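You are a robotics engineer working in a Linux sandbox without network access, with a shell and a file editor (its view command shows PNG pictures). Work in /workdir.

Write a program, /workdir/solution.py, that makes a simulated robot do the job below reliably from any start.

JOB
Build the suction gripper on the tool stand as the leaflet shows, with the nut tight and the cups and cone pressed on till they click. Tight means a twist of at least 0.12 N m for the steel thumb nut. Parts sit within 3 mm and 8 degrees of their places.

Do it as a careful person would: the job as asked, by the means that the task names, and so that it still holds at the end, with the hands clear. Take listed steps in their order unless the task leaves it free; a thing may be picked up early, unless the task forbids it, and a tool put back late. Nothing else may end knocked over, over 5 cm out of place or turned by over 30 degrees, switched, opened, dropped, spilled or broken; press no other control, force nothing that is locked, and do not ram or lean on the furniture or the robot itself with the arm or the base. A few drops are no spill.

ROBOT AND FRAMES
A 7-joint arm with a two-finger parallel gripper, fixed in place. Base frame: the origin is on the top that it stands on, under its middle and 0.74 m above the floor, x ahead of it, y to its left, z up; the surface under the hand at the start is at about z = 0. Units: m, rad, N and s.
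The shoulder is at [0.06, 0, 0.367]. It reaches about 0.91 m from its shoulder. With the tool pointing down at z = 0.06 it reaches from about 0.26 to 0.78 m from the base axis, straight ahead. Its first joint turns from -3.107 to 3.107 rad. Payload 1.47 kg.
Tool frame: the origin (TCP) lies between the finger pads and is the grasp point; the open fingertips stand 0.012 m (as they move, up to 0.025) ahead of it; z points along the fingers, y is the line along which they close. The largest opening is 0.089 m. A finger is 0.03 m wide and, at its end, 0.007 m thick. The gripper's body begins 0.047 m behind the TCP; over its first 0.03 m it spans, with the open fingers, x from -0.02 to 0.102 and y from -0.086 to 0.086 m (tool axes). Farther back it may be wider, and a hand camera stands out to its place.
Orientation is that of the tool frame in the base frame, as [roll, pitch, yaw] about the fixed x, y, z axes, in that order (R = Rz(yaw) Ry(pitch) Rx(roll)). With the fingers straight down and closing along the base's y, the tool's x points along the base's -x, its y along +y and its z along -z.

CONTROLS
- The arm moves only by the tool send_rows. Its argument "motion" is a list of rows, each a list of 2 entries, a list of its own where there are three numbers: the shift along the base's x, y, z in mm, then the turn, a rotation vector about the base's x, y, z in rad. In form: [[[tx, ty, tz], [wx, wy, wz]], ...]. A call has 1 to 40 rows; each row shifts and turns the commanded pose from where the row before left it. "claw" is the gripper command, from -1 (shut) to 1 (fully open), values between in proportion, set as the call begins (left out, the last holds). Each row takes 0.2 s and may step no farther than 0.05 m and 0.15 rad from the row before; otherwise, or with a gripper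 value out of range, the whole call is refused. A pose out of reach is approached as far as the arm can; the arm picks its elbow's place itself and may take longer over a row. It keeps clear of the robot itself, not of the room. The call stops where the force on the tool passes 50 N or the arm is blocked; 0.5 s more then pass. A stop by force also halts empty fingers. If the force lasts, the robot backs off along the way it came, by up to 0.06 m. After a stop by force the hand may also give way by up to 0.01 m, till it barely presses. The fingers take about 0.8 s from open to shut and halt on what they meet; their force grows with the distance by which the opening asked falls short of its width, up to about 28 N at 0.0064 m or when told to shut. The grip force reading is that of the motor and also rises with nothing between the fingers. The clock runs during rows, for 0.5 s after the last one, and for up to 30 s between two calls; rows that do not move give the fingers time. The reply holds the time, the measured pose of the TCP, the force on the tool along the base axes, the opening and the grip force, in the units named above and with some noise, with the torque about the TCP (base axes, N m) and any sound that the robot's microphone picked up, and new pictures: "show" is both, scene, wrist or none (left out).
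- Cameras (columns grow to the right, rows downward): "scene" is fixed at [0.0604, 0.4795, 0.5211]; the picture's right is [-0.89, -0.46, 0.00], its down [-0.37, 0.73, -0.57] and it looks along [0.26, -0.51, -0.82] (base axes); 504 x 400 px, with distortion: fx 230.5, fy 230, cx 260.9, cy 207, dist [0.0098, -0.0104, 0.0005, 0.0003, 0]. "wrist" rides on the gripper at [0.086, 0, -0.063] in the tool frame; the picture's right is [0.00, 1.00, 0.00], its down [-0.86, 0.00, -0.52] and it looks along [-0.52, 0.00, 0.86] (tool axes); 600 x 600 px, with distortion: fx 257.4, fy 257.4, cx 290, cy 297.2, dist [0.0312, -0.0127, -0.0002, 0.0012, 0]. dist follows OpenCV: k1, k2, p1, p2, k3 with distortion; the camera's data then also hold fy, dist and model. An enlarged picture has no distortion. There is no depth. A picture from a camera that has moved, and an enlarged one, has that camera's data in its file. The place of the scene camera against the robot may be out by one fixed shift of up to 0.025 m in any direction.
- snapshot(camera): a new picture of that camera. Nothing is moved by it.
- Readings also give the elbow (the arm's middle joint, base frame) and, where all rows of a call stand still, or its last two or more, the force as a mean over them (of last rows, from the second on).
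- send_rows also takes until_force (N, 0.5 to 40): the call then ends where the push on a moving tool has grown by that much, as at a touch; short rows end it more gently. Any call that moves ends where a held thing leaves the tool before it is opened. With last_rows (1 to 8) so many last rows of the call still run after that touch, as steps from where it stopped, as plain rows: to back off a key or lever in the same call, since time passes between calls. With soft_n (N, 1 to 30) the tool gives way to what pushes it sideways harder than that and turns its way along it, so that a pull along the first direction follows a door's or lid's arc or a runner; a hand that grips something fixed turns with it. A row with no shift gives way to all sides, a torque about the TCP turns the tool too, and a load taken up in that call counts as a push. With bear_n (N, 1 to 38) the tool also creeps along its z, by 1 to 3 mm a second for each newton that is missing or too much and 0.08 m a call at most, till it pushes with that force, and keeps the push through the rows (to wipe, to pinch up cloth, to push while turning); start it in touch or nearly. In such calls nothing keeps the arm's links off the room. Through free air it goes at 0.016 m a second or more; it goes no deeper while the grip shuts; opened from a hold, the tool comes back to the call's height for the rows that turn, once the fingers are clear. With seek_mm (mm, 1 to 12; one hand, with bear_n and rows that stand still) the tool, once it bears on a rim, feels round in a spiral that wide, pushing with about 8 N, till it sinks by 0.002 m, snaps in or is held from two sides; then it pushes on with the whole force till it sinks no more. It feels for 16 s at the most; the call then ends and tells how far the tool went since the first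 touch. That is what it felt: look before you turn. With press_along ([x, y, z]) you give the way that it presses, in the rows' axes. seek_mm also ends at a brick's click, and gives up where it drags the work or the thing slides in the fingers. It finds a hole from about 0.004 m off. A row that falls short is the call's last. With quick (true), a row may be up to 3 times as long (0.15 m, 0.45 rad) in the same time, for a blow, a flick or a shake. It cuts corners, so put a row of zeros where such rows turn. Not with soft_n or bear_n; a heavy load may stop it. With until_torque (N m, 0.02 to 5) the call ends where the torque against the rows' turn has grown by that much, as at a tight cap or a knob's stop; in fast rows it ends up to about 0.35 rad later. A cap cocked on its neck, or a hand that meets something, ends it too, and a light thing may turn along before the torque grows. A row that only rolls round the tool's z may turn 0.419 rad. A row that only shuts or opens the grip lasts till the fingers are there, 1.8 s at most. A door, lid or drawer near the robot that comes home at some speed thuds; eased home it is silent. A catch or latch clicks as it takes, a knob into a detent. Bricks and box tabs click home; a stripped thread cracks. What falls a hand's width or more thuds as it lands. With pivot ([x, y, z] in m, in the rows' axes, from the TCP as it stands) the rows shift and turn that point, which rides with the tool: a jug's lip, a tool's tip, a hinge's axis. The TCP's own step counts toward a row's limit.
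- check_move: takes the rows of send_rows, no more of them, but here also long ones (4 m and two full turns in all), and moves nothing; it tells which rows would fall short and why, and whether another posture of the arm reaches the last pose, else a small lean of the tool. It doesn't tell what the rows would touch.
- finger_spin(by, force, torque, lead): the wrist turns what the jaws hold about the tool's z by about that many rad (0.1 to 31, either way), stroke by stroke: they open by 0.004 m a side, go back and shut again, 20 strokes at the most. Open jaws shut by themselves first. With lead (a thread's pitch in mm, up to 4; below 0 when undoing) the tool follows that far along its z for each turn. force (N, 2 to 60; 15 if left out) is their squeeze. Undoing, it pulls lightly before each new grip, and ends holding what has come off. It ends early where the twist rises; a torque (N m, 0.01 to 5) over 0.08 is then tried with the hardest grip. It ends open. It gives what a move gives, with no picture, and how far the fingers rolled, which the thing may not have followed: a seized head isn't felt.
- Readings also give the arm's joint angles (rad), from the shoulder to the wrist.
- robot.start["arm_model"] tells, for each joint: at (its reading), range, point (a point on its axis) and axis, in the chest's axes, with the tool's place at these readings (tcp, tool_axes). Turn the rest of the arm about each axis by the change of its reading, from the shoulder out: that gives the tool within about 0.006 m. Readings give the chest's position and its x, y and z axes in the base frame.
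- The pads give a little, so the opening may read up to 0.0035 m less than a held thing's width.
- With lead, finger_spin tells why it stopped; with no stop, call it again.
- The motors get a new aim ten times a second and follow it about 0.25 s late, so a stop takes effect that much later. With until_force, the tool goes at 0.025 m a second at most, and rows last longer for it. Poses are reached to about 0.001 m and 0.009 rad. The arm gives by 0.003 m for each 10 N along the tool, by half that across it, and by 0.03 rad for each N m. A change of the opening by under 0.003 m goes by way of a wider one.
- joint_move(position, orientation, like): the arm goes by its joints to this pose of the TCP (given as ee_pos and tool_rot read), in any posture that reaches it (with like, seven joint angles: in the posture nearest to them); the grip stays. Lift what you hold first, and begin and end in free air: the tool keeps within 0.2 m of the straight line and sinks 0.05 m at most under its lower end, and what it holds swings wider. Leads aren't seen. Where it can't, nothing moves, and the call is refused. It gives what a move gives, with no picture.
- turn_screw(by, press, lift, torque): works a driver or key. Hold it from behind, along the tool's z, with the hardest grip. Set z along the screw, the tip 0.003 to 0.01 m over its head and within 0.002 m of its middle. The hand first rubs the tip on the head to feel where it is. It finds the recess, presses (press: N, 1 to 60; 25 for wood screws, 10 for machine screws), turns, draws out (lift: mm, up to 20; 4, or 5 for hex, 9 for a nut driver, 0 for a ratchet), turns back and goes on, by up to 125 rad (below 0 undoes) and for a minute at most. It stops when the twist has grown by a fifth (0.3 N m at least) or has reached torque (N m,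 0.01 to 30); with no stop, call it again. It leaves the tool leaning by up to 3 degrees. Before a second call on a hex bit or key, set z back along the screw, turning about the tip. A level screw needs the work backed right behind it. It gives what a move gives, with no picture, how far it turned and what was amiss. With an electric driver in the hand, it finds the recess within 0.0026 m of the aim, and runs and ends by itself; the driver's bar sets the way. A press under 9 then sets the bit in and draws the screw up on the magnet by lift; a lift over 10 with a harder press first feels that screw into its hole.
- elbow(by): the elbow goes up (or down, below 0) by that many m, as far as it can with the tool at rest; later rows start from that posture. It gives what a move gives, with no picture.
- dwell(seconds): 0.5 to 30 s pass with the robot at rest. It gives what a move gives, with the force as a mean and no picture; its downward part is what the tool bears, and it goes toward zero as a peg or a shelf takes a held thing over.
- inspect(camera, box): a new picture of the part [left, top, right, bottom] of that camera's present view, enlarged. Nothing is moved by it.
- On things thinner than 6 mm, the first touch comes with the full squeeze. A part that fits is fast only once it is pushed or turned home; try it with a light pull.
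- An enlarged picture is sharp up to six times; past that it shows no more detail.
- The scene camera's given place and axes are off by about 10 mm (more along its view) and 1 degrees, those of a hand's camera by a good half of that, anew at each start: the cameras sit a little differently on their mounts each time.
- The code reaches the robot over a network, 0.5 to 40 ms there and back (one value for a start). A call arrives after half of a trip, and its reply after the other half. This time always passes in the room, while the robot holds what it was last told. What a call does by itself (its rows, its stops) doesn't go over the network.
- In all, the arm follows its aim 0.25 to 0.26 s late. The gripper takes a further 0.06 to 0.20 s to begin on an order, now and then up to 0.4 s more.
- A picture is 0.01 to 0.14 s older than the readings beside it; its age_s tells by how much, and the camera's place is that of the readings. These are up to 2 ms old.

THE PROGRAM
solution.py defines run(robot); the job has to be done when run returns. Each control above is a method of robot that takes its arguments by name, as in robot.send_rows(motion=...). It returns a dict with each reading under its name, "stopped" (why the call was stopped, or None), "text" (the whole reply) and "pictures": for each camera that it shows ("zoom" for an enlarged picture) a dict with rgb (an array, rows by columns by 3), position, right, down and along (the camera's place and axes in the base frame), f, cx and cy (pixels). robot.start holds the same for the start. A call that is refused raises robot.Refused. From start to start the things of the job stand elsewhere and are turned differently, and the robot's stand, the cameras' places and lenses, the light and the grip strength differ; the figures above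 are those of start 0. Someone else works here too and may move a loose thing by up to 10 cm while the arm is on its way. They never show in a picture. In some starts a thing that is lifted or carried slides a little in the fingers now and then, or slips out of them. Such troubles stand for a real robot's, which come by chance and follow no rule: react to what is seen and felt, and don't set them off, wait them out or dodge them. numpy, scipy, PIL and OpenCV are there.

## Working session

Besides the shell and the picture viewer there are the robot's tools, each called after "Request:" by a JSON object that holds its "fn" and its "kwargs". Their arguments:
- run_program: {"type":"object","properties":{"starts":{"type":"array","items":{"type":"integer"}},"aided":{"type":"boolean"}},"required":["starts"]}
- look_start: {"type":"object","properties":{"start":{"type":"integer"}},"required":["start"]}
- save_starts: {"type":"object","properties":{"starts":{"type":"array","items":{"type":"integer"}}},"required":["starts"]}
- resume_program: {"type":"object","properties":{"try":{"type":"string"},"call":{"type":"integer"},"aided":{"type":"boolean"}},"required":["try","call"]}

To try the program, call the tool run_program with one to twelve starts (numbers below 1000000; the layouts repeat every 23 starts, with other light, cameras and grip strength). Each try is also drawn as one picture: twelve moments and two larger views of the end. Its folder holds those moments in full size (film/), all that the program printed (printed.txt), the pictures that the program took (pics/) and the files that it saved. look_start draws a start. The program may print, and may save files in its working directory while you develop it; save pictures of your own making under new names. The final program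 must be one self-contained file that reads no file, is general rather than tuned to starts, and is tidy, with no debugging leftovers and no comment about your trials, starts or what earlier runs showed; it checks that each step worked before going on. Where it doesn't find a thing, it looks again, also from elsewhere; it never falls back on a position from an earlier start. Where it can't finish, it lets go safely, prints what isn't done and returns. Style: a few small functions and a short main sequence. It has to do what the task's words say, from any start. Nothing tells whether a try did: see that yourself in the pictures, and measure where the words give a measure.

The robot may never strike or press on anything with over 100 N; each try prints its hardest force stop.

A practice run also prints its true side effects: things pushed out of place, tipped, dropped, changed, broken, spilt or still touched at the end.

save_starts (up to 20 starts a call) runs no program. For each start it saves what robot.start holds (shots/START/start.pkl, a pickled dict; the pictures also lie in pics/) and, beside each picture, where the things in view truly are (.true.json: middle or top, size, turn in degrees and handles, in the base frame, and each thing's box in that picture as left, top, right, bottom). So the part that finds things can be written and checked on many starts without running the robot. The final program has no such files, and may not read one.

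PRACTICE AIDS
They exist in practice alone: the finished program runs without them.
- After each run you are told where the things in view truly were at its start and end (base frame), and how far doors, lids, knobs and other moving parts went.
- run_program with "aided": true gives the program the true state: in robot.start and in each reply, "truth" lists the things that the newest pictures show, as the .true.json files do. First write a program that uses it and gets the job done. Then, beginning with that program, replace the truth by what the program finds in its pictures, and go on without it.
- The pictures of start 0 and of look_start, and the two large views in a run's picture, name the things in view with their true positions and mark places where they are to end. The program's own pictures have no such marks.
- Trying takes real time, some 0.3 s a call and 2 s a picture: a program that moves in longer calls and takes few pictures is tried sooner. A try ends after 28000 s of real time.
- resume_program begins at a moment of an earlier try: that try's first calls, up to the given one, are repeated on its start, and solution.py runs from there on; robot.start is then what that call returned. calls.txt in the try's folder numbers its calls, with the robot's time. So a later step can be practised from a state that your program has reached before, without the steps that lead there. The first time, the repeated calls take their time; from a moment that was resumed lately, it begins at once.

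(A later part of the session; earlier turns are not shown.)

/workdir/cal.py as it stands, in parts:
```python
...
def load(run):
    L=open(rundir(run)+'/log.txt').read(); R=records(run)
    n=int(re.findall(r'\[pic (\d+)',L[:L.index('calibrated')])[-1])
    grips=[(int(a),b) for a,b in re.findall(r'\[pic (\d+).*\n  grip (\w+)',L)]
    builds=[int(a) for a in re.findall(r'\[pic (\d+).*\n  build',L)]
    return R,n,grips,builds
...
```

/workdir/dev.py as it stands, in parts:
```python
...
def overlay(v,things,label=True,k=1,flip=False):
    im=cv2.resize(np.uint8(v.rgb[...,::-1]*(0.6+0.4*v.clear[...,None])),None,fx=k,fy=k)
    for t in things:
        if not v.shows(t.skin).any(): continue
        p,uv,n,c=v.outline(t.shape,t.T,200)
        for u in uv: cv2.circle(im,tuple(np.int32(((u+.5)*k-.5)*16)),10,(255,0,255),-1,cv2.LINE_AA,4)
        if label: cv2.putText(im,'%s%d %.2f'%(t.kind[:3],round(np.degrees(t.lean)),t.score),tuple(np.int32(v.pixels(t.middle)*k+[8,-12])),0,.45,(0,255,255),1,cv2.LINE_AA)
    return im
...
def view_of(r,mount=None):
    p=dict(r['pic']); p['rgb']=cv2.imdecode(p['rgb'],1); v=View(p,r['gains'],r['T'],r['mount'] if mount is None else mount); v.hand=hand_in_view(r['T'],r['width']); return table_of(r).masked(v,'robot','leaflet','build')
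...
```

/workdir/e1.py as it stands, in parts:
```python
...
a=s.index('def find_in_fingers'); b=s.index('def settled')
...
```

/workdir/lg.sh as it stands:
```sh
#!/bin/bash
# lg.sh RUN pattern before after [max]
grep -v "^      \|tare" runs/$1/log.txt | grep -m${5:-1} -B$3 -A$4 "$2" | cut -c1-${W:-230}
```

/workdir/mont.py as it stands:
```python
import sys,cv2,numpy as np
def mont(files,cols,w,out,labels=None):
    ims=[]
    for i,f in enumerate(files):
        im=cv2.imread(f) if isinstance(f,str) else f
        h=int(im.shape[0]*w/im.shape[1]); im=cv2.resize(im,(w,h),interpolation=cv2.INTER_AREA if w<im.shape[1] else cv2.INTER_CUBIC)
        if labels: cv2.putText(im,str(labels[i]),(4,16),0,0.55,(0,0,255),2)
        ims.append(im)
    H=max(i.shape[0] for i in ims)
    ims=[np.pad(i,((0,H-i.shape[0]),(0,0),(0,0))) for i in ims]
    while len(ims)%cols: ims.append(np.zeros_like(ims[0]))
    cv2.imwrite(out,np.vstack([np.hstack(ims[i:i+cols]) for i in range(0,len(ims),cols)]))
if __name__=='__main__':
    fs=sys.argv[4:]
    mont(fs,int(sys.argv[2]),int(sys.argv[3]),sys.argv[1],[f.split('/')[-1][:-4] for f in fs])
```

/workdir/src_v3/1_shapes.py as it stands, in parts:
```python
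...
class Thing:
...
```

Request:
{"fn": "run_program", "kwargs": {"starts": [50,52,53,55,56,57,58,60], "aided": true}}

```text
start 50: the program ran to its end; ended at 1763 s after 1164 calls; force stops 0; side effects: none; picture: runs/025_start50/film.png
truly, at the start (base frame, m): wrist adapter middle [0.337, -0.419, 0.036], turned -172.0 degrees; gripper cross middle [0.166, -0.411, 0.025], turned -128.0 degrees; vacuum manifold middle [0.412, -0.208, 0.007], turned 80.0 degrees; filter sleeve middle [0.143, -0.214, 0.013], turned -129.0 degrees; air bridge middle [0.301, -0.09, 0.014], turned 51.0 degrees; filter sleeve middle [0.351, -0.356, 0.013], turned 70.0 degrees; air bridge middle [0.357, 0.095, 0.014], turned 87.0 degrees; filter sleeve middle [0.3, -0.006, 0.013], turned -17.0 degrees; air bridge middle [0.362, -0.104, 0.02], turned 130.0 degrees; filter sleeve middle [0.31, 0.065, 0.013], turned 171.0 degrees; air bridge middle [0.376, -0.293, 0.014], turned -89.0 degrees; steel thumb nut middle [0.3, -0.569, 0.007], turned 14.0 degrees; centring cone middle [0.363, -0.722, 0.014], turned -99.0 degrees; suction cup middle [0.243, -0.211, 0.025], turned -139.0 degrees; suction cup middle [0.352, 0.161, 0.015], turned -180.0 degrees; suction cup middle [0.434, -0.044, 0.015], turned 55.0 degrees
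truly, at the end (base frame, m): wrist adapter middle [0.245, -0.263, 0.07], turned -179.0 degrees; gripper cross middle [0.245, -0.263, 0.081], turned -89.0 degrees; vacuum manifold middle [0.245, -0.263, 0.073], turned 91.0 degrees; filter sleeve middle [0.324, -0.261, 0.079], turned -99.0 degrees; air bridge middle [0.209, -0.263, 0.082], turned 1.0 degrees; filter sleeve middle [0.166, -0.264, 0.079], turned 57.0 degrees; air bridge middle [0.246, -0.299, 0.082], turned -89.0 degrees; filter sleeve middle [0.244, -0.184, 0.079], turned -41.0 degrees; air bridge middle [0.245, -0.227, 0.082], turned 91.0 degrees; filter sleeve middle [0.247, -0.342, 0.079], turned 106.0 degrees; air bridge middle [0.281, -0.262, 0.082], turned 1.0 degrees; steel thumb nut middle [0.245, -0.263, 0.086], turned 24.0 degrees; centring cone middle [0.245, -0.263, 0.108], turned -88.0 degrees; suction cup middle [0.244, -0.184, 0.108], turned -135.0 degrees; suction cup middle [0.247, -0.342, 0.108], turned 39.0 degrees; suction cup middle [0.166, -0.264, 0.108], turned -10.0 degrees
Setback: the fingers missed the sleeve
Setback: the part slipped out of the fingers
Setback: the part slipped out of the fingers
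The suction gripper is built.

start 52: the program ran to its end; ended at 1197 s after 537 calls; force stops 3, the hardest at 61 N; side effects: none; picture: runs/025_start52/film.png
truly, at the start (base frame, m): wrist adapter middle [0.364, -0.455, 0.036], turned -61.0 degrees; gripper cross middle [0.17, -0.747, 0.025], turned -175.0 degrees; vacuum manifold middle [0.264, -0.558, 0.007], turned -141.0 degrees; air bridge middle [0.275, -0.478, 0.014], turned -180.0 degrees; filter sleeve middle [0.278, -0.44, 0.013], turned 165.0 degrees; air bridge middle [0.248, -0.134, 0.014], turned -118.0 degrees; filter sleeve middle [0.182, -0.258, 0.013], turned -128.0 degrees; air bridge middle [0.393, -0.261, 0.014], turned -56.0 degrees; filter sleeve middle [0.261, -0.28, 0.013], turned -28.0 degrees; air bridge middle [0.269, -0.328, 0.014], turned 0.0 degrees; suction cup middle [0.394, -0.046, 0.015], turned 63.0 degrees; suction cup middle [0.32, -0.372, 0.015], turned 64.0 degrees; suction cup middle [0.243, -0.233, 0.015], turned -137.0 degrees; suction cup middle [0.195, -0.185, 0.015], turned 137.0 degrees; slotted rest middle [0.315, -0.172, 0.009], turned 90.0 degrees
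truly, at the end (base frame, m): wrist adapter middle [0.195, -0.413, 0.07], turned 0.0 degrees; gripper cross middle [0.17, -0.747, 0.025], turned -175.0 degrees; vacuum manifold middle [0.264, -0.558, 0.007], turned -141.0 degrees; air bridge middle [0.275, -0.478, 0.014], turned -180.0 degrees; air bridge middle [0.248, -0.134, 0.014], turned -118.0 degrees; filter sleeve middle [0.182, -0.258, 0.013], turned -128.0 degrees; air bridge middle [0.393, -0.261, 0.014], turned -56.0 degrees; filter sleeve middle [0.261, -0.28, 0.013], turned -28.0 degrees; air bridge middle [0.269, -0.328, 0.014], turned 0.0 degrees; suction cup middle [0.394, -0.046, 0.015], turned 63.0 degrees; suction cup middle [0.32, -0.372, 0.015], turned 64.0 degrees; suction cup middle [0.243, -0.233, 0.015], turned -137.0 degrees; suction cup middle [0.059, -0.585, 0.015], turned -101.0 degrees; slotted rest middle [0.315, -0.172, 0.009], turned 90.0 degrees
Setback: no cross was found
Setback: no cross was found
Setback: no cross was found
Setback: no cross was found
Setback: no cross was found
Setback: no cross was found
Not fitted: cross, manifold, nut, bridge, bridge, bridge, bridge, sleeve, sleeve, sleeve, sleeve, cup, cup, cup, cup, cone

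start 53: the program ran to its end; ended at 1698 s after 1145 calls; force stops 0; side effects: none; picture: runs/025_start53/film.png
truly, at the start (base frame, m): wrist adapter middle [0.389, -0.43, 0.036], turned 169.0 degrees; gripper cross middle [0.175, -0.541, 0.025], turned 23.0 degrees; vacuum manifold middle [0.349, -0.59, 0.007], turned -92.0 degrees; filter sleeve middle [0.113, -0.388, 0.013], turned -110.0 degrees; air bridge middle [0.452, -0.258, 0.014], turned -74.0 degrees; filter sleeve middle [0.184, -0.182, 0.023], turned -39.0 degrees; air bridge middle [0.296, -0.141, 0.014], turned -115.0 degrees; filter sleeve middle [0.276, -0.248, 0.013], turned -77.0 degrees; air bridge middle [0.287, -0.055, 0.014], turned -40.0 degrees; filter sleeve middle [0.326, -0.266, 0.013], turned -52.0 degrees; air bridge middle [0.365, -0.225, 0.014], turned -167.0 degrees; steel thumb nut middle [0.355, -0.703, 0.007], turned 88.0 degrees; centring cone middle [0.353, -0.757, 0.014], turned -93.0 degrees; suction cup middle [0.361, -0.313, 0.015], turned -108.0 degrees; suction cup middle [0.09, -0.31, 0.015], turned 34.0 degrees; suction cup middle [0.337, 0.046, 0.015], turned 22.0 degrees
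truly, at the end (base frame, m): wrist adapter middle [0.245, -0.362, 0.07], turned 180.0 degrees; gripper cross middle [0.245, -0.363, 0.081], turned 90.0 degrees; vacuum manifold middle [0.245, -0.363, 0.073], turned -90.0 degrees; filter sleeve middle [0.245, -0.283, 0.079], turned -59.0 degrees; air bridge middle [0.209, -0.362, 0.082], turned 0.0 degrees; filter sleeve middle [0.246, -0.442, 0.079], turned -70.0 degrees; air bridge middle [0.281, -0.363, 0.082], turned 0.0 degrees; filter sleeve middle [0.324, -0.362, 0.079], turned -154.0 degrees; air bridge middle [0.245, -0.398, 0.082], turned -90.0 degrees; filter sleeve middle [0.167, -0.363, 0.079], turned -79.0 degrees; air bridge middle [0.245, -0.327, 0.082], turned 90.0 degrees; steel thumb nut middle [0.245, -0.362, 0.086], turned 84.0 degrees; centring cone middle [0.245, -0.362, 0.108], turned -87.0 degrees; suction cup middle [0.324, -0.362, 0.108], turned -84.0 degrees; suction cup middle [0.166, -0.363, 0.108], turned 42.0 degrees; suction cup middle [0.245, -0.284, 0.108], turned -44.0 degrees
Setback: the part slipped out of the fingers
Setback: the part slipped out of the fingers
Setback: the part slipped out of the fingers
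The suction gripper is built.

start 55: the program ran to its end; ended at 1614 s after 1089 calls; force stops 0; side effects: none; picture: runs/025_start55/film.png
truly, at the start (base frame, m): wrist adapter middle [0.428, -0.739, 0.036], turned -114.0 degrees; gripper cross middle [0.231, -0.658, 0.025], turned 33.0 degrees; vacuum manifold middle [0.427, -0.407, 0.007], turned 167.0 degrees; filter sleeve middle [0.358, -0.365, 0.013], turned -96.0 degrees; air bridge middle [0.153, -0.334, 0.014], turned 117.0 degrees; filter sleeve middle [0.198, 0.029, 0.013], turned -142.0 degrees; air bridge middle [0.394, -0.025, 0.014], turned 103.0 degrees; filter sleeve middle [0.406, -0.317, 0.013], turned -78.0 degrees; air bridge middle [0.307, -0.169, 0.014], turned -121.0 degrees; filter sleeve middle [0.436, -0.11, 0.013], turned -35.0 degrees; air bridge middle [0.349, -0.047, 0.016], turned 98.0 degrees; steel thumb nut middle [0.391, -0.562, 0.007], turned 149.0 degrees; centring cone middle [0.346, -0.415, 0.014], turned -18.0 degrees; suction cup middle [0.177, -0.056, 0.025], turned 96.0 degrees; suction cup middle [0.267, -0.292, 0.015], turned 43.0 degrees; suction cup middle [0.208, -0.124, 0.025], turned -147.0 degrees
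truly, at the end (base frame, m): wrist adapter middle [0.245, -0.413, 0.07], turned -90.0 degrees; gripper cross middle [0.245, -0.413, 0.081], turned 90.0 degrees; vacuum manifold middle [0.245, -0.413, 0.073], turned 180.0 degrees; filter sleeve middle [0.324, -0.413, 0.079], turned -69.0 degrees; air bridge middle [0.281, -0.413, 0.082], turned 180.0 degrees; filter sleeve middle [0.245, -0.492, 0.079], turned 145.0 degrees; air bridge middle [0.245, -0.449, 0.082], turned 89.0 degrees; filter sleeve middle [0.166, -0.412, 0.079], turned -113.0 degrees; air bridge middle [0.21, -0.412, 0.082], turned 0.0 degrees; filter sleeve middle [0.246, -0.334, 0.079], turned -83.0 degrees; air bridge middle [0.246, -0.377, 0.082], turned 89.0 degrees; steel thumb nut middle [0.245, -0.413, 0.086], turned 140.0 degrees; centring cone middle [0.245, -0.413, 0.108], turned -19.0 degrees; suction cup middle [0.245, -0.492, 0.108], turned 49.0 degrees; suction cup middle [0.166, -0.412, 0.108], turned 25.0 degrees; suction cup middle [0.246, -0.334, 0.108], turned -163.0 degrees
The suction gripper is built.

start 56: the program ran to its end; ended at 1552 s after 1047 calls; force stops 0; side effects: none; picture: runs/025_start56/film.png
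truly, at the start (base frame, m): wrist adapter middle [0.41, -0.313, 0.036], turned -138.0 degrees; gripper cross middle [0.175, -0.569, 0.025], turned -150.0 degrees; vacuum manifold middle [0.36, -0.618, 0.007], turned 95.0 degrees; filter sleeve middle [0.176, -0.273, 0.013], turned -91.0 degrees; air bridge middle [0.306, -0.102, 0.014], turned -108.0 degrees; filter sleeve middle [0.159, -0.395, 0.013], turned -8.0 degrees; air bridge middle [0.414, -0.492, 0.014], turned 143.0 degrees; filter sleeve middle [0.077, -0.418, 0.013], turned 162.0 degrees; air bridge middle [0.278, -0.312, 0.014], turned -72.0 degrees; filter sleeve middle [0.416, -0.14, 0.013], turned 156.0 degrees; air bridge middle [0.196, 0.037, 0.014], turned 139.0 degrees; suction cup middle [0.289, -0.218, 0.015], turned 113.0 degrees; suction cup middle [0.439, -0.043, 0.015], turned -48.0 degrees; suction cup middle [0.461, -0.16, 0.015], turned 157.0 degrees; suction cup middle [0.34, -0.019, 0.015], turned -38.0 degrees; slotted rest middle [0.365, -0.172, 0.009], turned 90.0 degrees
truly, at the end (base frame, m): wrist adapter middle [0.245, -0.413, 0.07], turned 180.0 degrees; gripper cross middle [0.245, -0.413, 0.081], turned -90.0 degrees; vacuum manifold middle [0.245, -0.413, 0.073], turned 90.0 degrees; filter sleeve middle [0.325, -0.413, 0.079], turned -56.0 degrees; air bridge middle [0.245, -0.377, 0.082], turned -90.0 degrees; filter sleeve middle [0.245, -0.334, 0.079], turned 8.0 degrees; air bridge middle [0.21, -0.413, 0.082], turned 180.0 degrees; filter sleeve middle [0.166, -0.413, 0.079], turned -177.0 degrees; air bridge middle [0.281, -0.413, 0.082], turned 0.0 degrees; filter sleeve middle [0.245, -0.492, 0.079], turned 105.0 degrees; air bridge middle [0.246,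 -0.449, 0.082], turned -90.0 degrees; steel thumb nut middle [0.245, -0.413, 0.086], turned -152.0 degrees; centring cone middle [0.245, -0.413, 0.108], turned 120.0 degrees; suction cup middle [0.324, -0.413, 0.108], turned 104.0 degrees; suction cup middle [0.245, -0.492, 0.108], turned -107.0 degrees; suction cup middle [0.166, -0.413, 0.108], turned 101.0 degrees
The suction gripper is built.

start 57: the program ran to its end; ended at 1979 s after 1301 calls; force stops 0; side effects: none; picture: runs/025_start57/film.png
truly, at the start (base frame, m): wrist adapter middle [0.455, 0.424, 0.036], turned -161.0 degrees; gripper cross middle [0.476, 0.22, 0.025], turned 160.0 degrees; vacuum manifold middle [0.712, 0.443, 0.007], turned 92.0 degrees; filter sleeve middle [0.202, 0.325, 0.013], turned -55.0 degrees; air bridge middle [0.056, 0.446, 0.014], turned 13.0 degrees; filter sleeve middle [-0.12, 0.3, 0.013], turned -144.0 degrees; air bridge middle [0.001, 0.452, 0.014], turned 120.0 degrees; filter sleeve middle [-0.174, 0.23, 0.013], turned 7.0 degrees; air bridge middle [0.146, 0.13, 0.014], turned -116.0 degrees; filter sleeve middle [0.144, 0.321, 0.013], turned -36.0 degrees; air bridge middle [-0.104, 0.361, 0.014], turned 127.0 degrees; steel thumb nut middle [0.554, 0.384, 0.007], turned 51.0 degrees; centring cone middle [0.76, 0.34, 0.014], turned -165.0 degrees; suction cup middle [0.236, 0.227, 0.025], turned 12.0 degrees; suction cup middle [0.24, 0.422, 0.015], turned 40.0 degrees; suction cup middle [0.176, 0.401, 0.015], turned -111.0 degrees
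truly, at the end (base frame, m): wrist adapter middle [0.262, 0.245, 0.07], turned -180.0 degrees; gripper cross middle [0.262, 0.246, 0.081], turned -180.0 degrees; vacuum manifold middle [0.262, 0.246, 0.073], turned 90.0 degrees; filter sleeve middle [0.341, 0.246, 0.079], turned -40.0 degrees; air bridge middle [0.298, 0.246, 0.082], turned 1.0 degrees; filter sleeve middle [0.262, 0.325, 0.079], turned 46.0 degrees; air bridge middle [0.226, 0.245, 0.082], turned 1.0 degrees; filter sleeve middle [0.262, 0.167, 0.079], turned 71.0 degrees; air bridge middle [0.262, 0.21, 0.082], turned -89.0 degrees; filter sleeve middle [0.183, 0.245, 0.079], turned -44.0 degrees; air bridge middle [0.262, 0.282, 0.082], turned -89.0 degrees; steel thumb nut middle [0.262, 0.245, 0.086], turned 59.0 degrees; centring cone middle [0.262, 0.245, 0.108], turned -141.0 degrees; suction cup middle [0.262, 0.325, 0.108], turned 47.0 degrees; suction cup middle [0.341, 0.246, 0.108], turned 9.0 degrees; suction cup middle [0.183, 0.245, 0.108], turned -122.0 degrees
Setback: the nut is no longer where it was
Setback: the part slipped out of the fingers
The suction gripper is built.

start 58: the program ran to its end; ended at 1664 s after 1073 calls; force stops 0; side effects: none; picture: runs/025_start58/film.png
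truly, at the start (base frame, m): wrist adapter middle [0.318, 0.397, 0.036], turned 65.0 degrees; gripper cross middle [0.63, 0.303, 0.025], turned -84.0 degrees; vacuum manifold middle [0.811, 0.235, 0.007], turned 21.0 degrees; filter sleeve middle [0.378, 0.376, 0.013], turned -166.0 degrees; air bridge middle [0.065, 0.305, 0.014], turned -168.0 degrees; filter sleeve middle [-0.053, 0.405, 0.013], turned 116.0 degrees; air bridge middle [0.243, 0.327, 0.014], turned 176.0 degrees; filter sleeve middle [0.415, 0.202, 0.023], turned 16.0 degrees; air bridge middle [0.41, 0.393, 0.014], turned -88.0 degrees; filter sleeve middle [0.338, 0.261, 0.023], turned 58.0 degrees; air bridge middle [0.102, 0.43, 0.014], turned -52.0 degrees; steel thumb nut middle [0.639, 0.436, 0.007], turned 124.0 degrees; centring cone middle [0.45, 0.375, 0.014], turned -30.0 degrees; suction cup middle [0.343, 0.129, 0.015], turned 109.0 degrees; suction cup middle [0.473, 0.25, 0.015], turned -106.0 degrees; suction cup middle [-0.003, 0.414, 0.015], turned 33.0 degrees
truly, at the end (base frame, m): wrist adapter middle [0.363, 0.245, 0.07], turned 89.0 degrees; gripper cross middle [0.363, 0.246, 0.081], turned -91.0 degrees; vacuum manifold middle [0.363, 0.246, 0.073], turned 89.0 degrees; filter sleeve middle [0.442, 0.244, 0.079], turned 179.0 degrees; air bridge middle [0.363, 0.281, 0.082], turned -92.0 degrees; filter sleeve middle [0.361, 0.167, 0.079], turned 40.0 degrees; air bridge middle [0.399, 0.245, 0.082], turned -1.0 degrees; filter sleeve middle [0.284, 0.247, 0.079], turned 35.0 degrees; air bridge middle [0.327, 0.246, 0.082], turned 179.0 degrees; filter sleeve middle [0.364, 0.325, 0.079], turned 147.0 degrees; air bridge middle [0.362, 0.21, 0.082], turned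 -91.0 degrees; steel thumb nut middle [0.363, 0.245, 0.086], turned 120.0 degrees; centring cone middle [0.363, 0.245, 0.108], turned -37.0 degrees; suction cup middle [0.442, 0.244, 0.108], turned 89.0 degrees; suction cup middle [0.364, 0.325, 0.108], turned -92.0 degrees; suction cup middle [0.362, 0.167, 0.108], turned -36.0 degrees
The suction gripper is built.

start 60: the program ran to its end; ended at 1554 s after 1053 calls; force stops 0; side effects: none; picture: runs/025_start60/film.png
truly, at the start (base frame, m): wrist adapter middle [0.352, -0.606, 0.036], turned 78.0 degrees; gripper cross middle [0.187, -0.704, 0.025], turned -74.0 degrees; vacuum manifold middle [0.119, -0.471, 0.007], turned 128.0 degrees; filter sleeve middle [0.299, -0.011, 0.013], turned -166.0 degrees; air bridge middle [0.407, -0.31, 0.014], turned -12.0 degrees; filter sleeve middle [0.24, -0.534, 0.013], turned -42.0 degrees; air bridge middle [0.44, -0.419, 0.014], turned 12.0 degrees; filter sleeve middle [0.354, -0.303, 0.013], turned -59.0 degrees; air bridge middle [0.304, -0.214, 0.014], turned 94.0 degrees; filter sleeve middle [0.417, -0.116, 0.013], turned 95.0 degrees; air bridge middle [0.448, -0.179, 0.014], turned -29.0 degrees; steel thumb nut middle [0.442, -0.683, 0.007], turned 153.0 degrees; centring cone middle [0.37, -0.736, 0.014], turned 4.0 degrees; suction cup middle [0.131, -0.314, 0.015], turned -166.0 degrees; suction cup middle [0.163, -0.014, 0.015], turned 155.0 degrees; suction cup middle [0.343, -0.011, 0.015], turned 157.0 degrees
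truly, at the end (base frame, m): wrist adapter middle [0.245, -0.413, 0.07], turned 90.0 degrees; gripper cross middle [0.245, -0.413, 0.081], turned 0.0 degrees; vacuum manifold middle [0.245, -0.413, 0.073], turned -180.0 degrees; filter sleeve middle [0.245, -0.492, 0.079], turned 145.0 degrees; air bridge middle [0.281, -0.413, 0.082], turned 0.0 degrees; filter sleeve middle [0.324, -0.413, 0.079], turned -21.0 degrees; air bridge middle [0.209, -0.413, 0.082], turned 0.0 degrees; filter sleeve middle [0.166, -0.413, 0.079], turned -87.0 degrees; air bridge middle [0.245, -0.377, 0.082], turned 90.0 degrees; filter sleeve middle [0.245, -0.334, 0.079], turned 56.0 degrees; air bridge middle [0.245, -0.449, 0.082], turned -90.0 degrees; steel thumb nut middle [0.245, -0.413, 0.086], turned 144.0 degrees; centring cone middle [0.245, -0.413, 0.108], turned -85.0 degrees; suction cup middle [0.324, -0.413, 0.108], turned -134.0 degrees; suction cup middle [0.166, -0.413, 0.108], turned 93.0 degrees; suction cup middle [0.245, -0.334, 0.108], turned 94.0 degrees
Setback: the fingers missed the sleeve
The suction gripper is built.
```

```bash
cd /workdir; grep -n "   !\|overview\|survey\|calibrated\|UNFOLD\|SETBACK\|unreach" runs/025_start52/log.txt | cut -c1-330 | head -40; W=250 ./lg.sh 025_start52 "kind='cross'" 0 45 1
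```

```text
6:overview [-0.26  0.1  -0.25 -0.94  0.44 -0.93  0.43  0.11] [leaflet(-44.2 -688.3 140.4 y177.3 l0.0 s0.71), leaflet(-44.2 -688.3 140.4 y177.3 l0.0 s0.71), leaflet(54.3 -443.7 132.3 y-8.8 l0.0 s0.31)]
8:overview [-0.27  0.1  -0.26 -0.94  0.44 -0.93  0.43  0.11] [leaflet(-206.7 -345.8 129.9 y2.2 l0.0 s0.65), leaflet(-204.4 -548.5 121.9 y3.1 l0.0 s0.53), leaflet(-62.1 -728.5 132.6 y174.1 l0.0 s0.33)]
20:calibrated stand(194.9 -412.4 22.5 y-0.3 l0.0 s0.00) [ 0.5754  3.2344 -1.4747] [-2.5895 -5.6897 12.9174] [0.85, 0.82, 0.82, 0.83, 0.89]
21:survey 5 [wall(450.6 4.7 500.0 y0.6 l0.0 s0.00), stand(194.9 -412.4 22.5 y-0.3 l0.0 s0.00), board(52.7 -247.3 6.4 y53.4 l0.0 s0.76), rest(315.7 -172.9 8.3 y89.7 l0.0 s0.81)] 
38:   ! send_rows 159.0 [0.0601, -0.5221, 0.0302] [-0.1  0.  -0.5]  stopped in row 6: the force on the tool changed by as much as was asked; the commanded pose now lies on the row's line, as far along as the tool got
114:survey 6 [wall(450.6 4.7 500.0 y0.6 l0.0 s0.00), stand(195.2 -412.5 22.5 y-0.3 l0.0 s0.00), build(195.2 -412.5 69.5 y-0.3 l0.0 s0.00), board(52.0 -248.4 7.2 y53.4 l0.0 s0.81), rest(315.1 -172.6 8.5 y89.7 l0.0 s0.80)] 
127:survey 4 [wall(450.6 4.7 500.0 y0.6 l0.0 s0.00), stand(195.2 -412.5 22.5 y-0.3 l0.0 s0.00), build(195.2 -412.5 69.5 y-0.3 l0.0 s0.00), board(50.0 -249.0 7.3 y53.3 l0.0 s0.80), rest(315.1 -173.4 8.5 y89.7 l0.0 s0.79)] 
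135:SETBACK no cross was found
145:survey 6 [wall(450.6 4.7 500.0 y0.6 l0.0 s0.00), stand(195.2 -412.5 22.5 y-0.3 l0.0 s0.00), build(195.2 -412.5 69.5 y-0.3 l0.0 s0.00), board(51.6 -248.8 7.0 y53.4 l0.0 s0.81), rest(315.2 -173.6 8.5 y89.6 l0.0 s0.80)] 
159:survey 3 [wall(450.6 4.7 500.0 y0.6 l0.0 s0.00), stand(195.2 -412.5 22.5 y-0.3 l0.0 s0.00), build(195.2 -412.5 69.5 y-0.3 l0.0 s0.00), board(50.6 -249.6 8.5 y53.4 l0.0 s0.74), rest(315.1 -172.7 8.6 y89.7 l0.0 s0.77)] 
162:SETBACK no cross was found
171:survey 3 [wall(450.6 4.7 500.0 y0.6 l0.0 s0.00), stand(195.2 -412.5 22.5 y-0.3 l0.0 s0.00), build(195.2 -412.5 69.5 y-0.3 l0.0 s0.00), board(49.1 -249.5 6.7 y53.4 l0.0 s0.75), rest(315.0 -172.0 8.2 y89.8 l0.0 s0.77)] 
183:survey 5 [wall(450.6 4.7 500.0 y0.6 l0.0 s0.00), stand(195.2 -412.5 22.5 y-0.3 l0.0 s0.00), build(195.2 -412.5 69.5 y-0.3 l0.0 s0.00), board(52.6 -248.9 7.9 y53.3 l0.0 s0.76), rest(315.3 -172.9 8.1 y89.7 l0.0 s0.79)] 
188:SETBACK no cross was found
203:survey 5 [wall(450.6 4.7 500.0 y0.6 l0.0 s0.00), stand(195.2 -412.5 22.5 y-0.3 l0.0 s0.00), build(195.2 -412.5 69.5 y-0.3 l0.0 s0.00), board(51.1 -248.1 7.8 y53.4 l0.0 s0.84), rest(315.1 -172.3 8.5 y89.7 l0.0 s0.75)] 
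221:survey 5 [wall(450.6 4.7 500.0 y0.6 l0.0 s0.00), stand(195.2 -412.5 22.5 y-0.3 l0.0 s0.00), build(195.2 -412.5 69.5 y-0.3 l0.0 s0.00), board(52.1 -249.2 7.7 y53.4 l0.0 s0.78), rest(315.5 -173.0 8.1 y89.8 l0.0 s0.79)] 
229:SETBACK no cross was found
244:survey 5 [wall(450.6 4.7 500.0 y0.6 l0.0 s0.00), stand(195.2 -412.5 22.5 y-0.3 l0.0 s0.00), build(195.2 -412.5 69.5 y-0.3 l0.0 s0.00), board(50.5 -248.9 7.7 y53.3 l0.0 s0.85), rest(315.0 -172.3 8.5 y89.7 l0.0 s0.76)] 
254:survey 6 [wall(450.6 4.7 500.0 y0.6 l0.0 s0.00), stand(195.2 -412.5 22.5 y-0.3 l0.0 s0.00), build(195.2 -412.5 69.5 y-0.3 l0.0 s0.00), board(51.9 -249.4 7.7 y53.4 l0.0 s0.76), rest(315.4 -173.3 8.1 y89.7 l0.0 s0.79)] 
257:   ! send_rows 1046.0 [-0.2403, -0.7369, 0.2496] [1.55 0.94 6.55]  stopped in row 19: the force on the tool passed its limit at 58 N (the readings are from after the stop); the commanded pose is now the measured one
259:   ! send_rows 1047.8 [-0.235, -0.695, 0.2445] [-2.35  6.04  5.15]  stopped in row 7: the force on the tool passed its limit at 61 N (the readings are from after the stop); the commanded pose is now the measured one
261:   ! send_rows 1049.3 [-0.224, -0.708, 0.2508] [0.15 1.54 4.75]  stopped in row 5: the force on the tool passed its limit at 58 N (the readings are from after the stop); the commanded pose is now the measured one
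267:SETBACK no cross was found
279:survey 6 [wall(450.6 4.7 500.0 y0.6 l0.0 s0.00), stand(195.2 -412.5 22.5 y-0.3 l0.0 s0.00), build(195.2 -412.5 69.5 y-0.3 l0.0 s0.00), board(51.4 -248.8 7.1 y53.4 l0.0 s0.81), rest(315.8 -173.2 8.5 y89.7 l0.0 s0.79)] 
293:survey 4 [wall(450.6 4.7 500.0 y0.6 l0.0 s0.00), stand(195.2 -412.5 22.5 y-0.3 l0.0 s0.00), build(195.2 -412.5 69.5 y-0.3 l0.0 s0.00), board(49.9 -249.2 7.5 y53.4 l0.0 s0.82), rest(315.4 -172.4 8.1 y89.7 l0.0 s0.79)] 
296:SETBACK no cross was found
STEP Step(kind='cross', entry=78, release=56, height=56, push=6, radius=0, side=0)
   [pic 34 t=324 real=449 q=[-0.8, -0.4, 0.3, 2.7, 0.5, 1.4, -2.1]]
   elbow 0.07739474778952671 [-0.738, -0.522, 0.532, 2.728, 0.496, 1.337, -1.159]
   elbow 0.06554728125677588 [-0.459, -0.538, 0.428, 2.74, 0.38, 1.255, -0.506]
   elbow 0.038733886314515485 [-0.098, -0.52, 0.253, 2.747, 0.188, 1.169, 0.206]
   [pic 35 t=335 real=453 q=[-0.1, -0.5, 0.4, 2.7, 0.2, 1.2, 0.6]]
  study [0.2076 0.063  0.0739] []
     -> []
   [pic 36 t=339 real=457 q=[0.1, -0.6, 0.3, 2.6, 0.1, 1.4, -0.1]]
   [pic 37 t=347 real=462 q=[0.6, -0.4, 0.3, 2.6, 0.2, 1.1, -1.2]]
  turned up bridge(247.8 -151.8 13.3 y60.3 l180.0 s0.75)
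   elbow 0.042005787825064575 [-0.218, -0.66, 0.211, 2.759, 0.017, 1.23, 1.025]
   [pic 38 t=362 real=469 q=[-0.4, -0.7, 0.2, 2.8, 0.0, 1.2, 1.4]]
   [pic 39 t=383 real=487 q=[-1.4, 0.4, -0.6, 1.7, 0.4, 0.6, -1.0]]
   [pic 40 t=388 real=489 q=[-0.8, -0.3, -0.2, 2.2, -0.0, 1.5, -0.7]]
   [pic 41 t=391 real=491 q=[-1.0, -0.3, -0.5, 2.1, -0.1, 1.3, -0.6]]
   [pic 42 t=396 real=494 q=[-0.6, -0.4, -0.3, 2.3, 0.2, 1.3, -1.3]]
   [pic 43 t=399 real=497 q=[-0.3, -0.5, -0.1, 2.4, 0.1, 1.6, -1.9]]
   elbow 0.020781033664069526 [0.396, -0.71, 0.072, 2.616, -0.175, 1.283, -0.684]
   elbow 0.07986039019804232 [0.548, -0.796, 0.283, 2.733, -0.244, 1.152, -0.206]
   elbow 0.044624057557688016 [1.014, -0.745, 0.157, 2.798, -0.555, 1.159, 0.429]
   [pic 44 t=410 real=502 q=[1.0, -0.7, 0.2, 2.8, -0.6, 1.2, 0.4]]
survey 6 [wall(450.6 4.7 500.0 y0.6 l0.0 s0.00), stand(195.2 -412.5 22.5 y-0.3 l0.0 s0.00), build(195.2 -412.5 69.5 y-0.3 l0.0 s0.00), board(52.0 -248.4 7.2 y53.4 l0.0 s0.81), rest(315.1 -172.6 8.5 y89.7 l0.0 s0.80)] 
    {'cross': '', 'adapter': '', 'manifold': '', 'bridge': '0.95 0.93 0.90', 'cup': '0.80 0.71', 'sleeve': '0.86 0.86', 'cone': '', 'nut': '0.59/90 0.59/90 0.57/90 0.56/90 0.55/90 0.54/90 0.51/90 0.42/90'}
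     -> []
     -> []
     -> []
     -> []
   [pic 45 t=450 real=572 q=[-0.0, -0.6, -0.3, 2.4, -0.4, 1.5, 1.7]]
   elbow 0.046708847452738754 [-0.25, -0.55, -0.267, 2.393, -0.379, 1.471, 1.557]
   elbow 0.06363015156146026 [-0.599, -0.429, -0.499, 2.251, -0.325, 1.356, 1.25]
   elbow 0.04600447338201533 [-0.948, -0.325, -0.461, 2.176, -0.211, 1.283, 1.025]
   [pic 46 t=460 real=576 q=[-1.0, -0.3, -0.6, 2.1, -0.2, 1.3, 0.9]]
   [pic 47 t=464 real=579 q=[-0.6, -0.1, -0.4, 2.1, 0.3, 1.4, 0.2]]
   [pic 48 t=470 real=582 q=[-0.3, -0.7, -0.1, 2.6, 0.2, 1.6, -0.2]]
survey 4 [wall(450.6 4.7 500.0 y0.6 l0.0 s0.00), stand(195.2 -412.5 22.5 y-0.3 l0.0 s0.00), build(195.2 -412.5 69.5 y-0.3 l0.0 s0.00), board(50.0 -249.0 7.3 y53.3 l0.0 s0.80), rest(315.1 -173.4 8.5 y89.7 l0.0 s0.79)] 
    {'cross': '', 'adapter': '', 'manifold': '', 'bridge': '0.95 0.95 0.94 0.79', 'cup': '0.94 0.71 0.64 0.64', 'sleeve': '0.88 0.86 0.84', 'cone': '', 'nut': '0.49/90 0.43/90'}
   [pic 49 t=491 real=601 q=[-1.1, 0.5, -0.5, 2.0, -0.1, 0.7, 1.2]]
   [pic 50 t=496 real=604 q=[-1.5, 0.4, -0.2, 2.0, 0.1, 0.8, -0.9]]
  study [-0.0367 -0.4904  0.0119] []
     -> []
  turned up nut(392.6 89.2 26.5 y-0.2 l143.6 s0.63)
  turned up cone(193.1 -251.0 5.1 y127.4 l114.4 s0.76)
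SETBACK no cross was found
STEP Step(kind='cross', entry=78, release=56, height=56, push=6, radius=0, side=0)
   [pic 51 t=530 real=659 q=[-1.6, 0.4, -0.4, 1.7, 0.2, 0.6, -0.9]]
```

View /workdir/runs/025_start52/film.png

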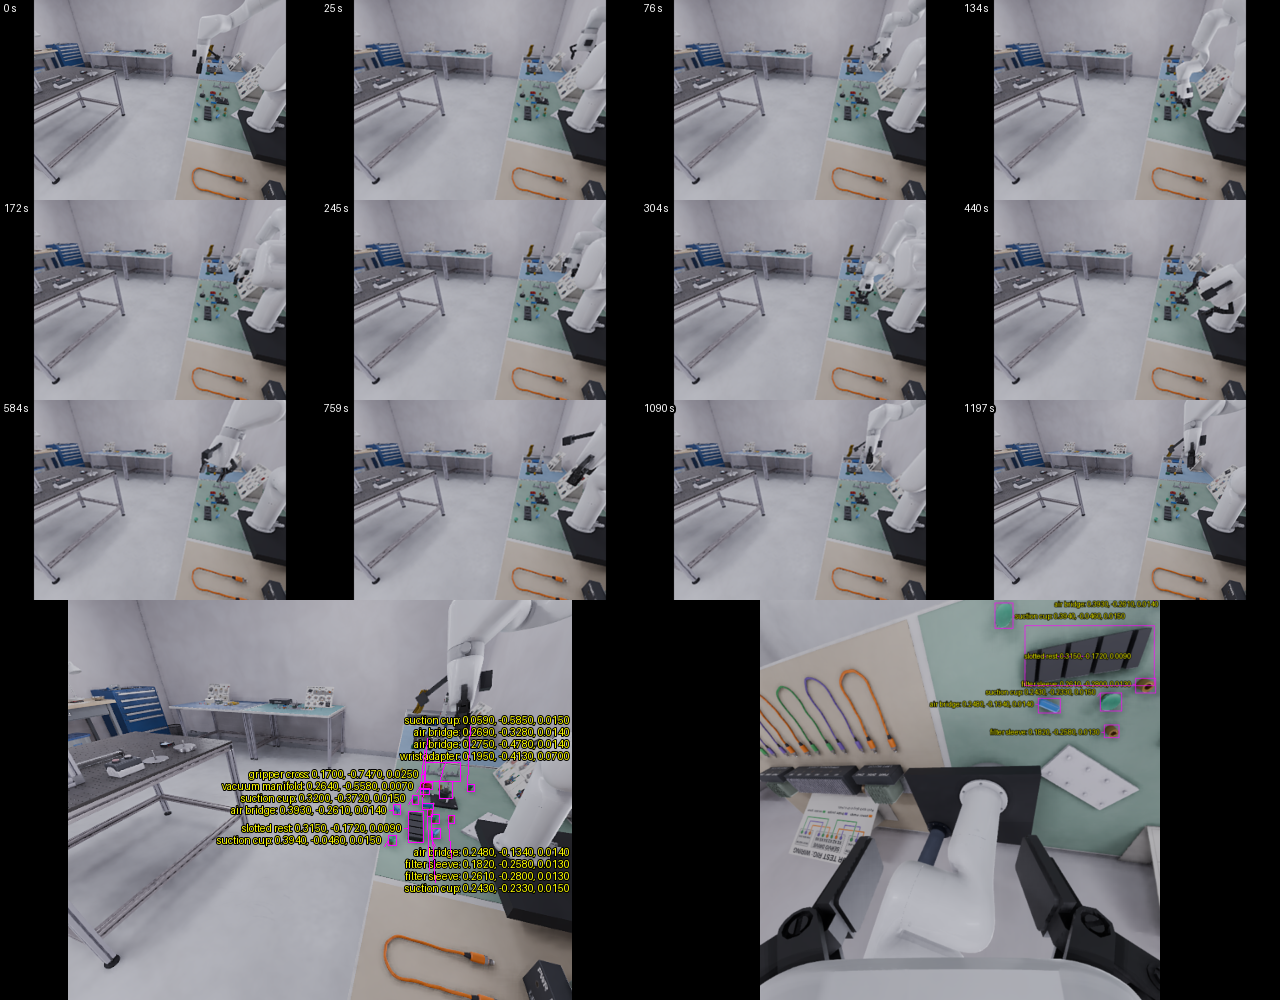

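```bash
cd /workdir && cat > t25.py <<'E'
from dev import *
out={}
for d in sorted(glob.glob('runs/02[1-9]*')+glob.glob('runs/019*')):
    f=open(d+'/views.pkl','rb'); L=[]
    while True:
        r=pickle.load(f)
        if 'leaflet' in r['fixed']: break
        L.append(r)
    out[d[5:]]=(L,r['mat'],r['fixed']['leaflet'])
pickle.dump(out,open('over.pkl','wb')); print({k:len(v[0]) for k,v in out.items()})
L,mat,T=out['025_start52']
cv2.imwrite('view/a.png',np.hstack([overlay(view_of(r),[Thing('leaflet',T),Thing('leaflet',out['023_start29'][2])]) for r in L]))
E
python3 t25.py
```

```text
{'019_start10': 2, '019_start11': 2, '019_start17': 2, '019_start21': 2, '019_start4': 2, '019_start5': 2, '019_start6': 2, '019_start9': 2, '021_start10': 2, '021_start11': 2, '021_start14': 2, '021_start4': 2, '021_start5': 2, '021_start6': 3, '021_start7': 2, '021_start9': 2, '022_start11': 2, '022_start12': 2, '022_start17': 2, '022_start2': 2, '022_start21': 2, '022_start22': 2, '022_start29': 3, '022_start5': 2, '023_start0': 2, '023_start13': 2, '023_start16': 2, '023_start18': 2, '023_start22': 2, '023_start29': 3, '023_start5': 2, '023_start8': 2, '024_start19': 2, '024_start20': 2, '024_start28': 2, '024_start38': 2, '024_start39': 2, '024_start47': 2, '024_start49': 2, '024_start8': 2, '025_start50': 2, '025_start52': 2, '025_start53': 2, '025_start55': 2, '025_start56': 2, '025_start57': 2, '025_start58': 2, '025_start60': 2}
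```

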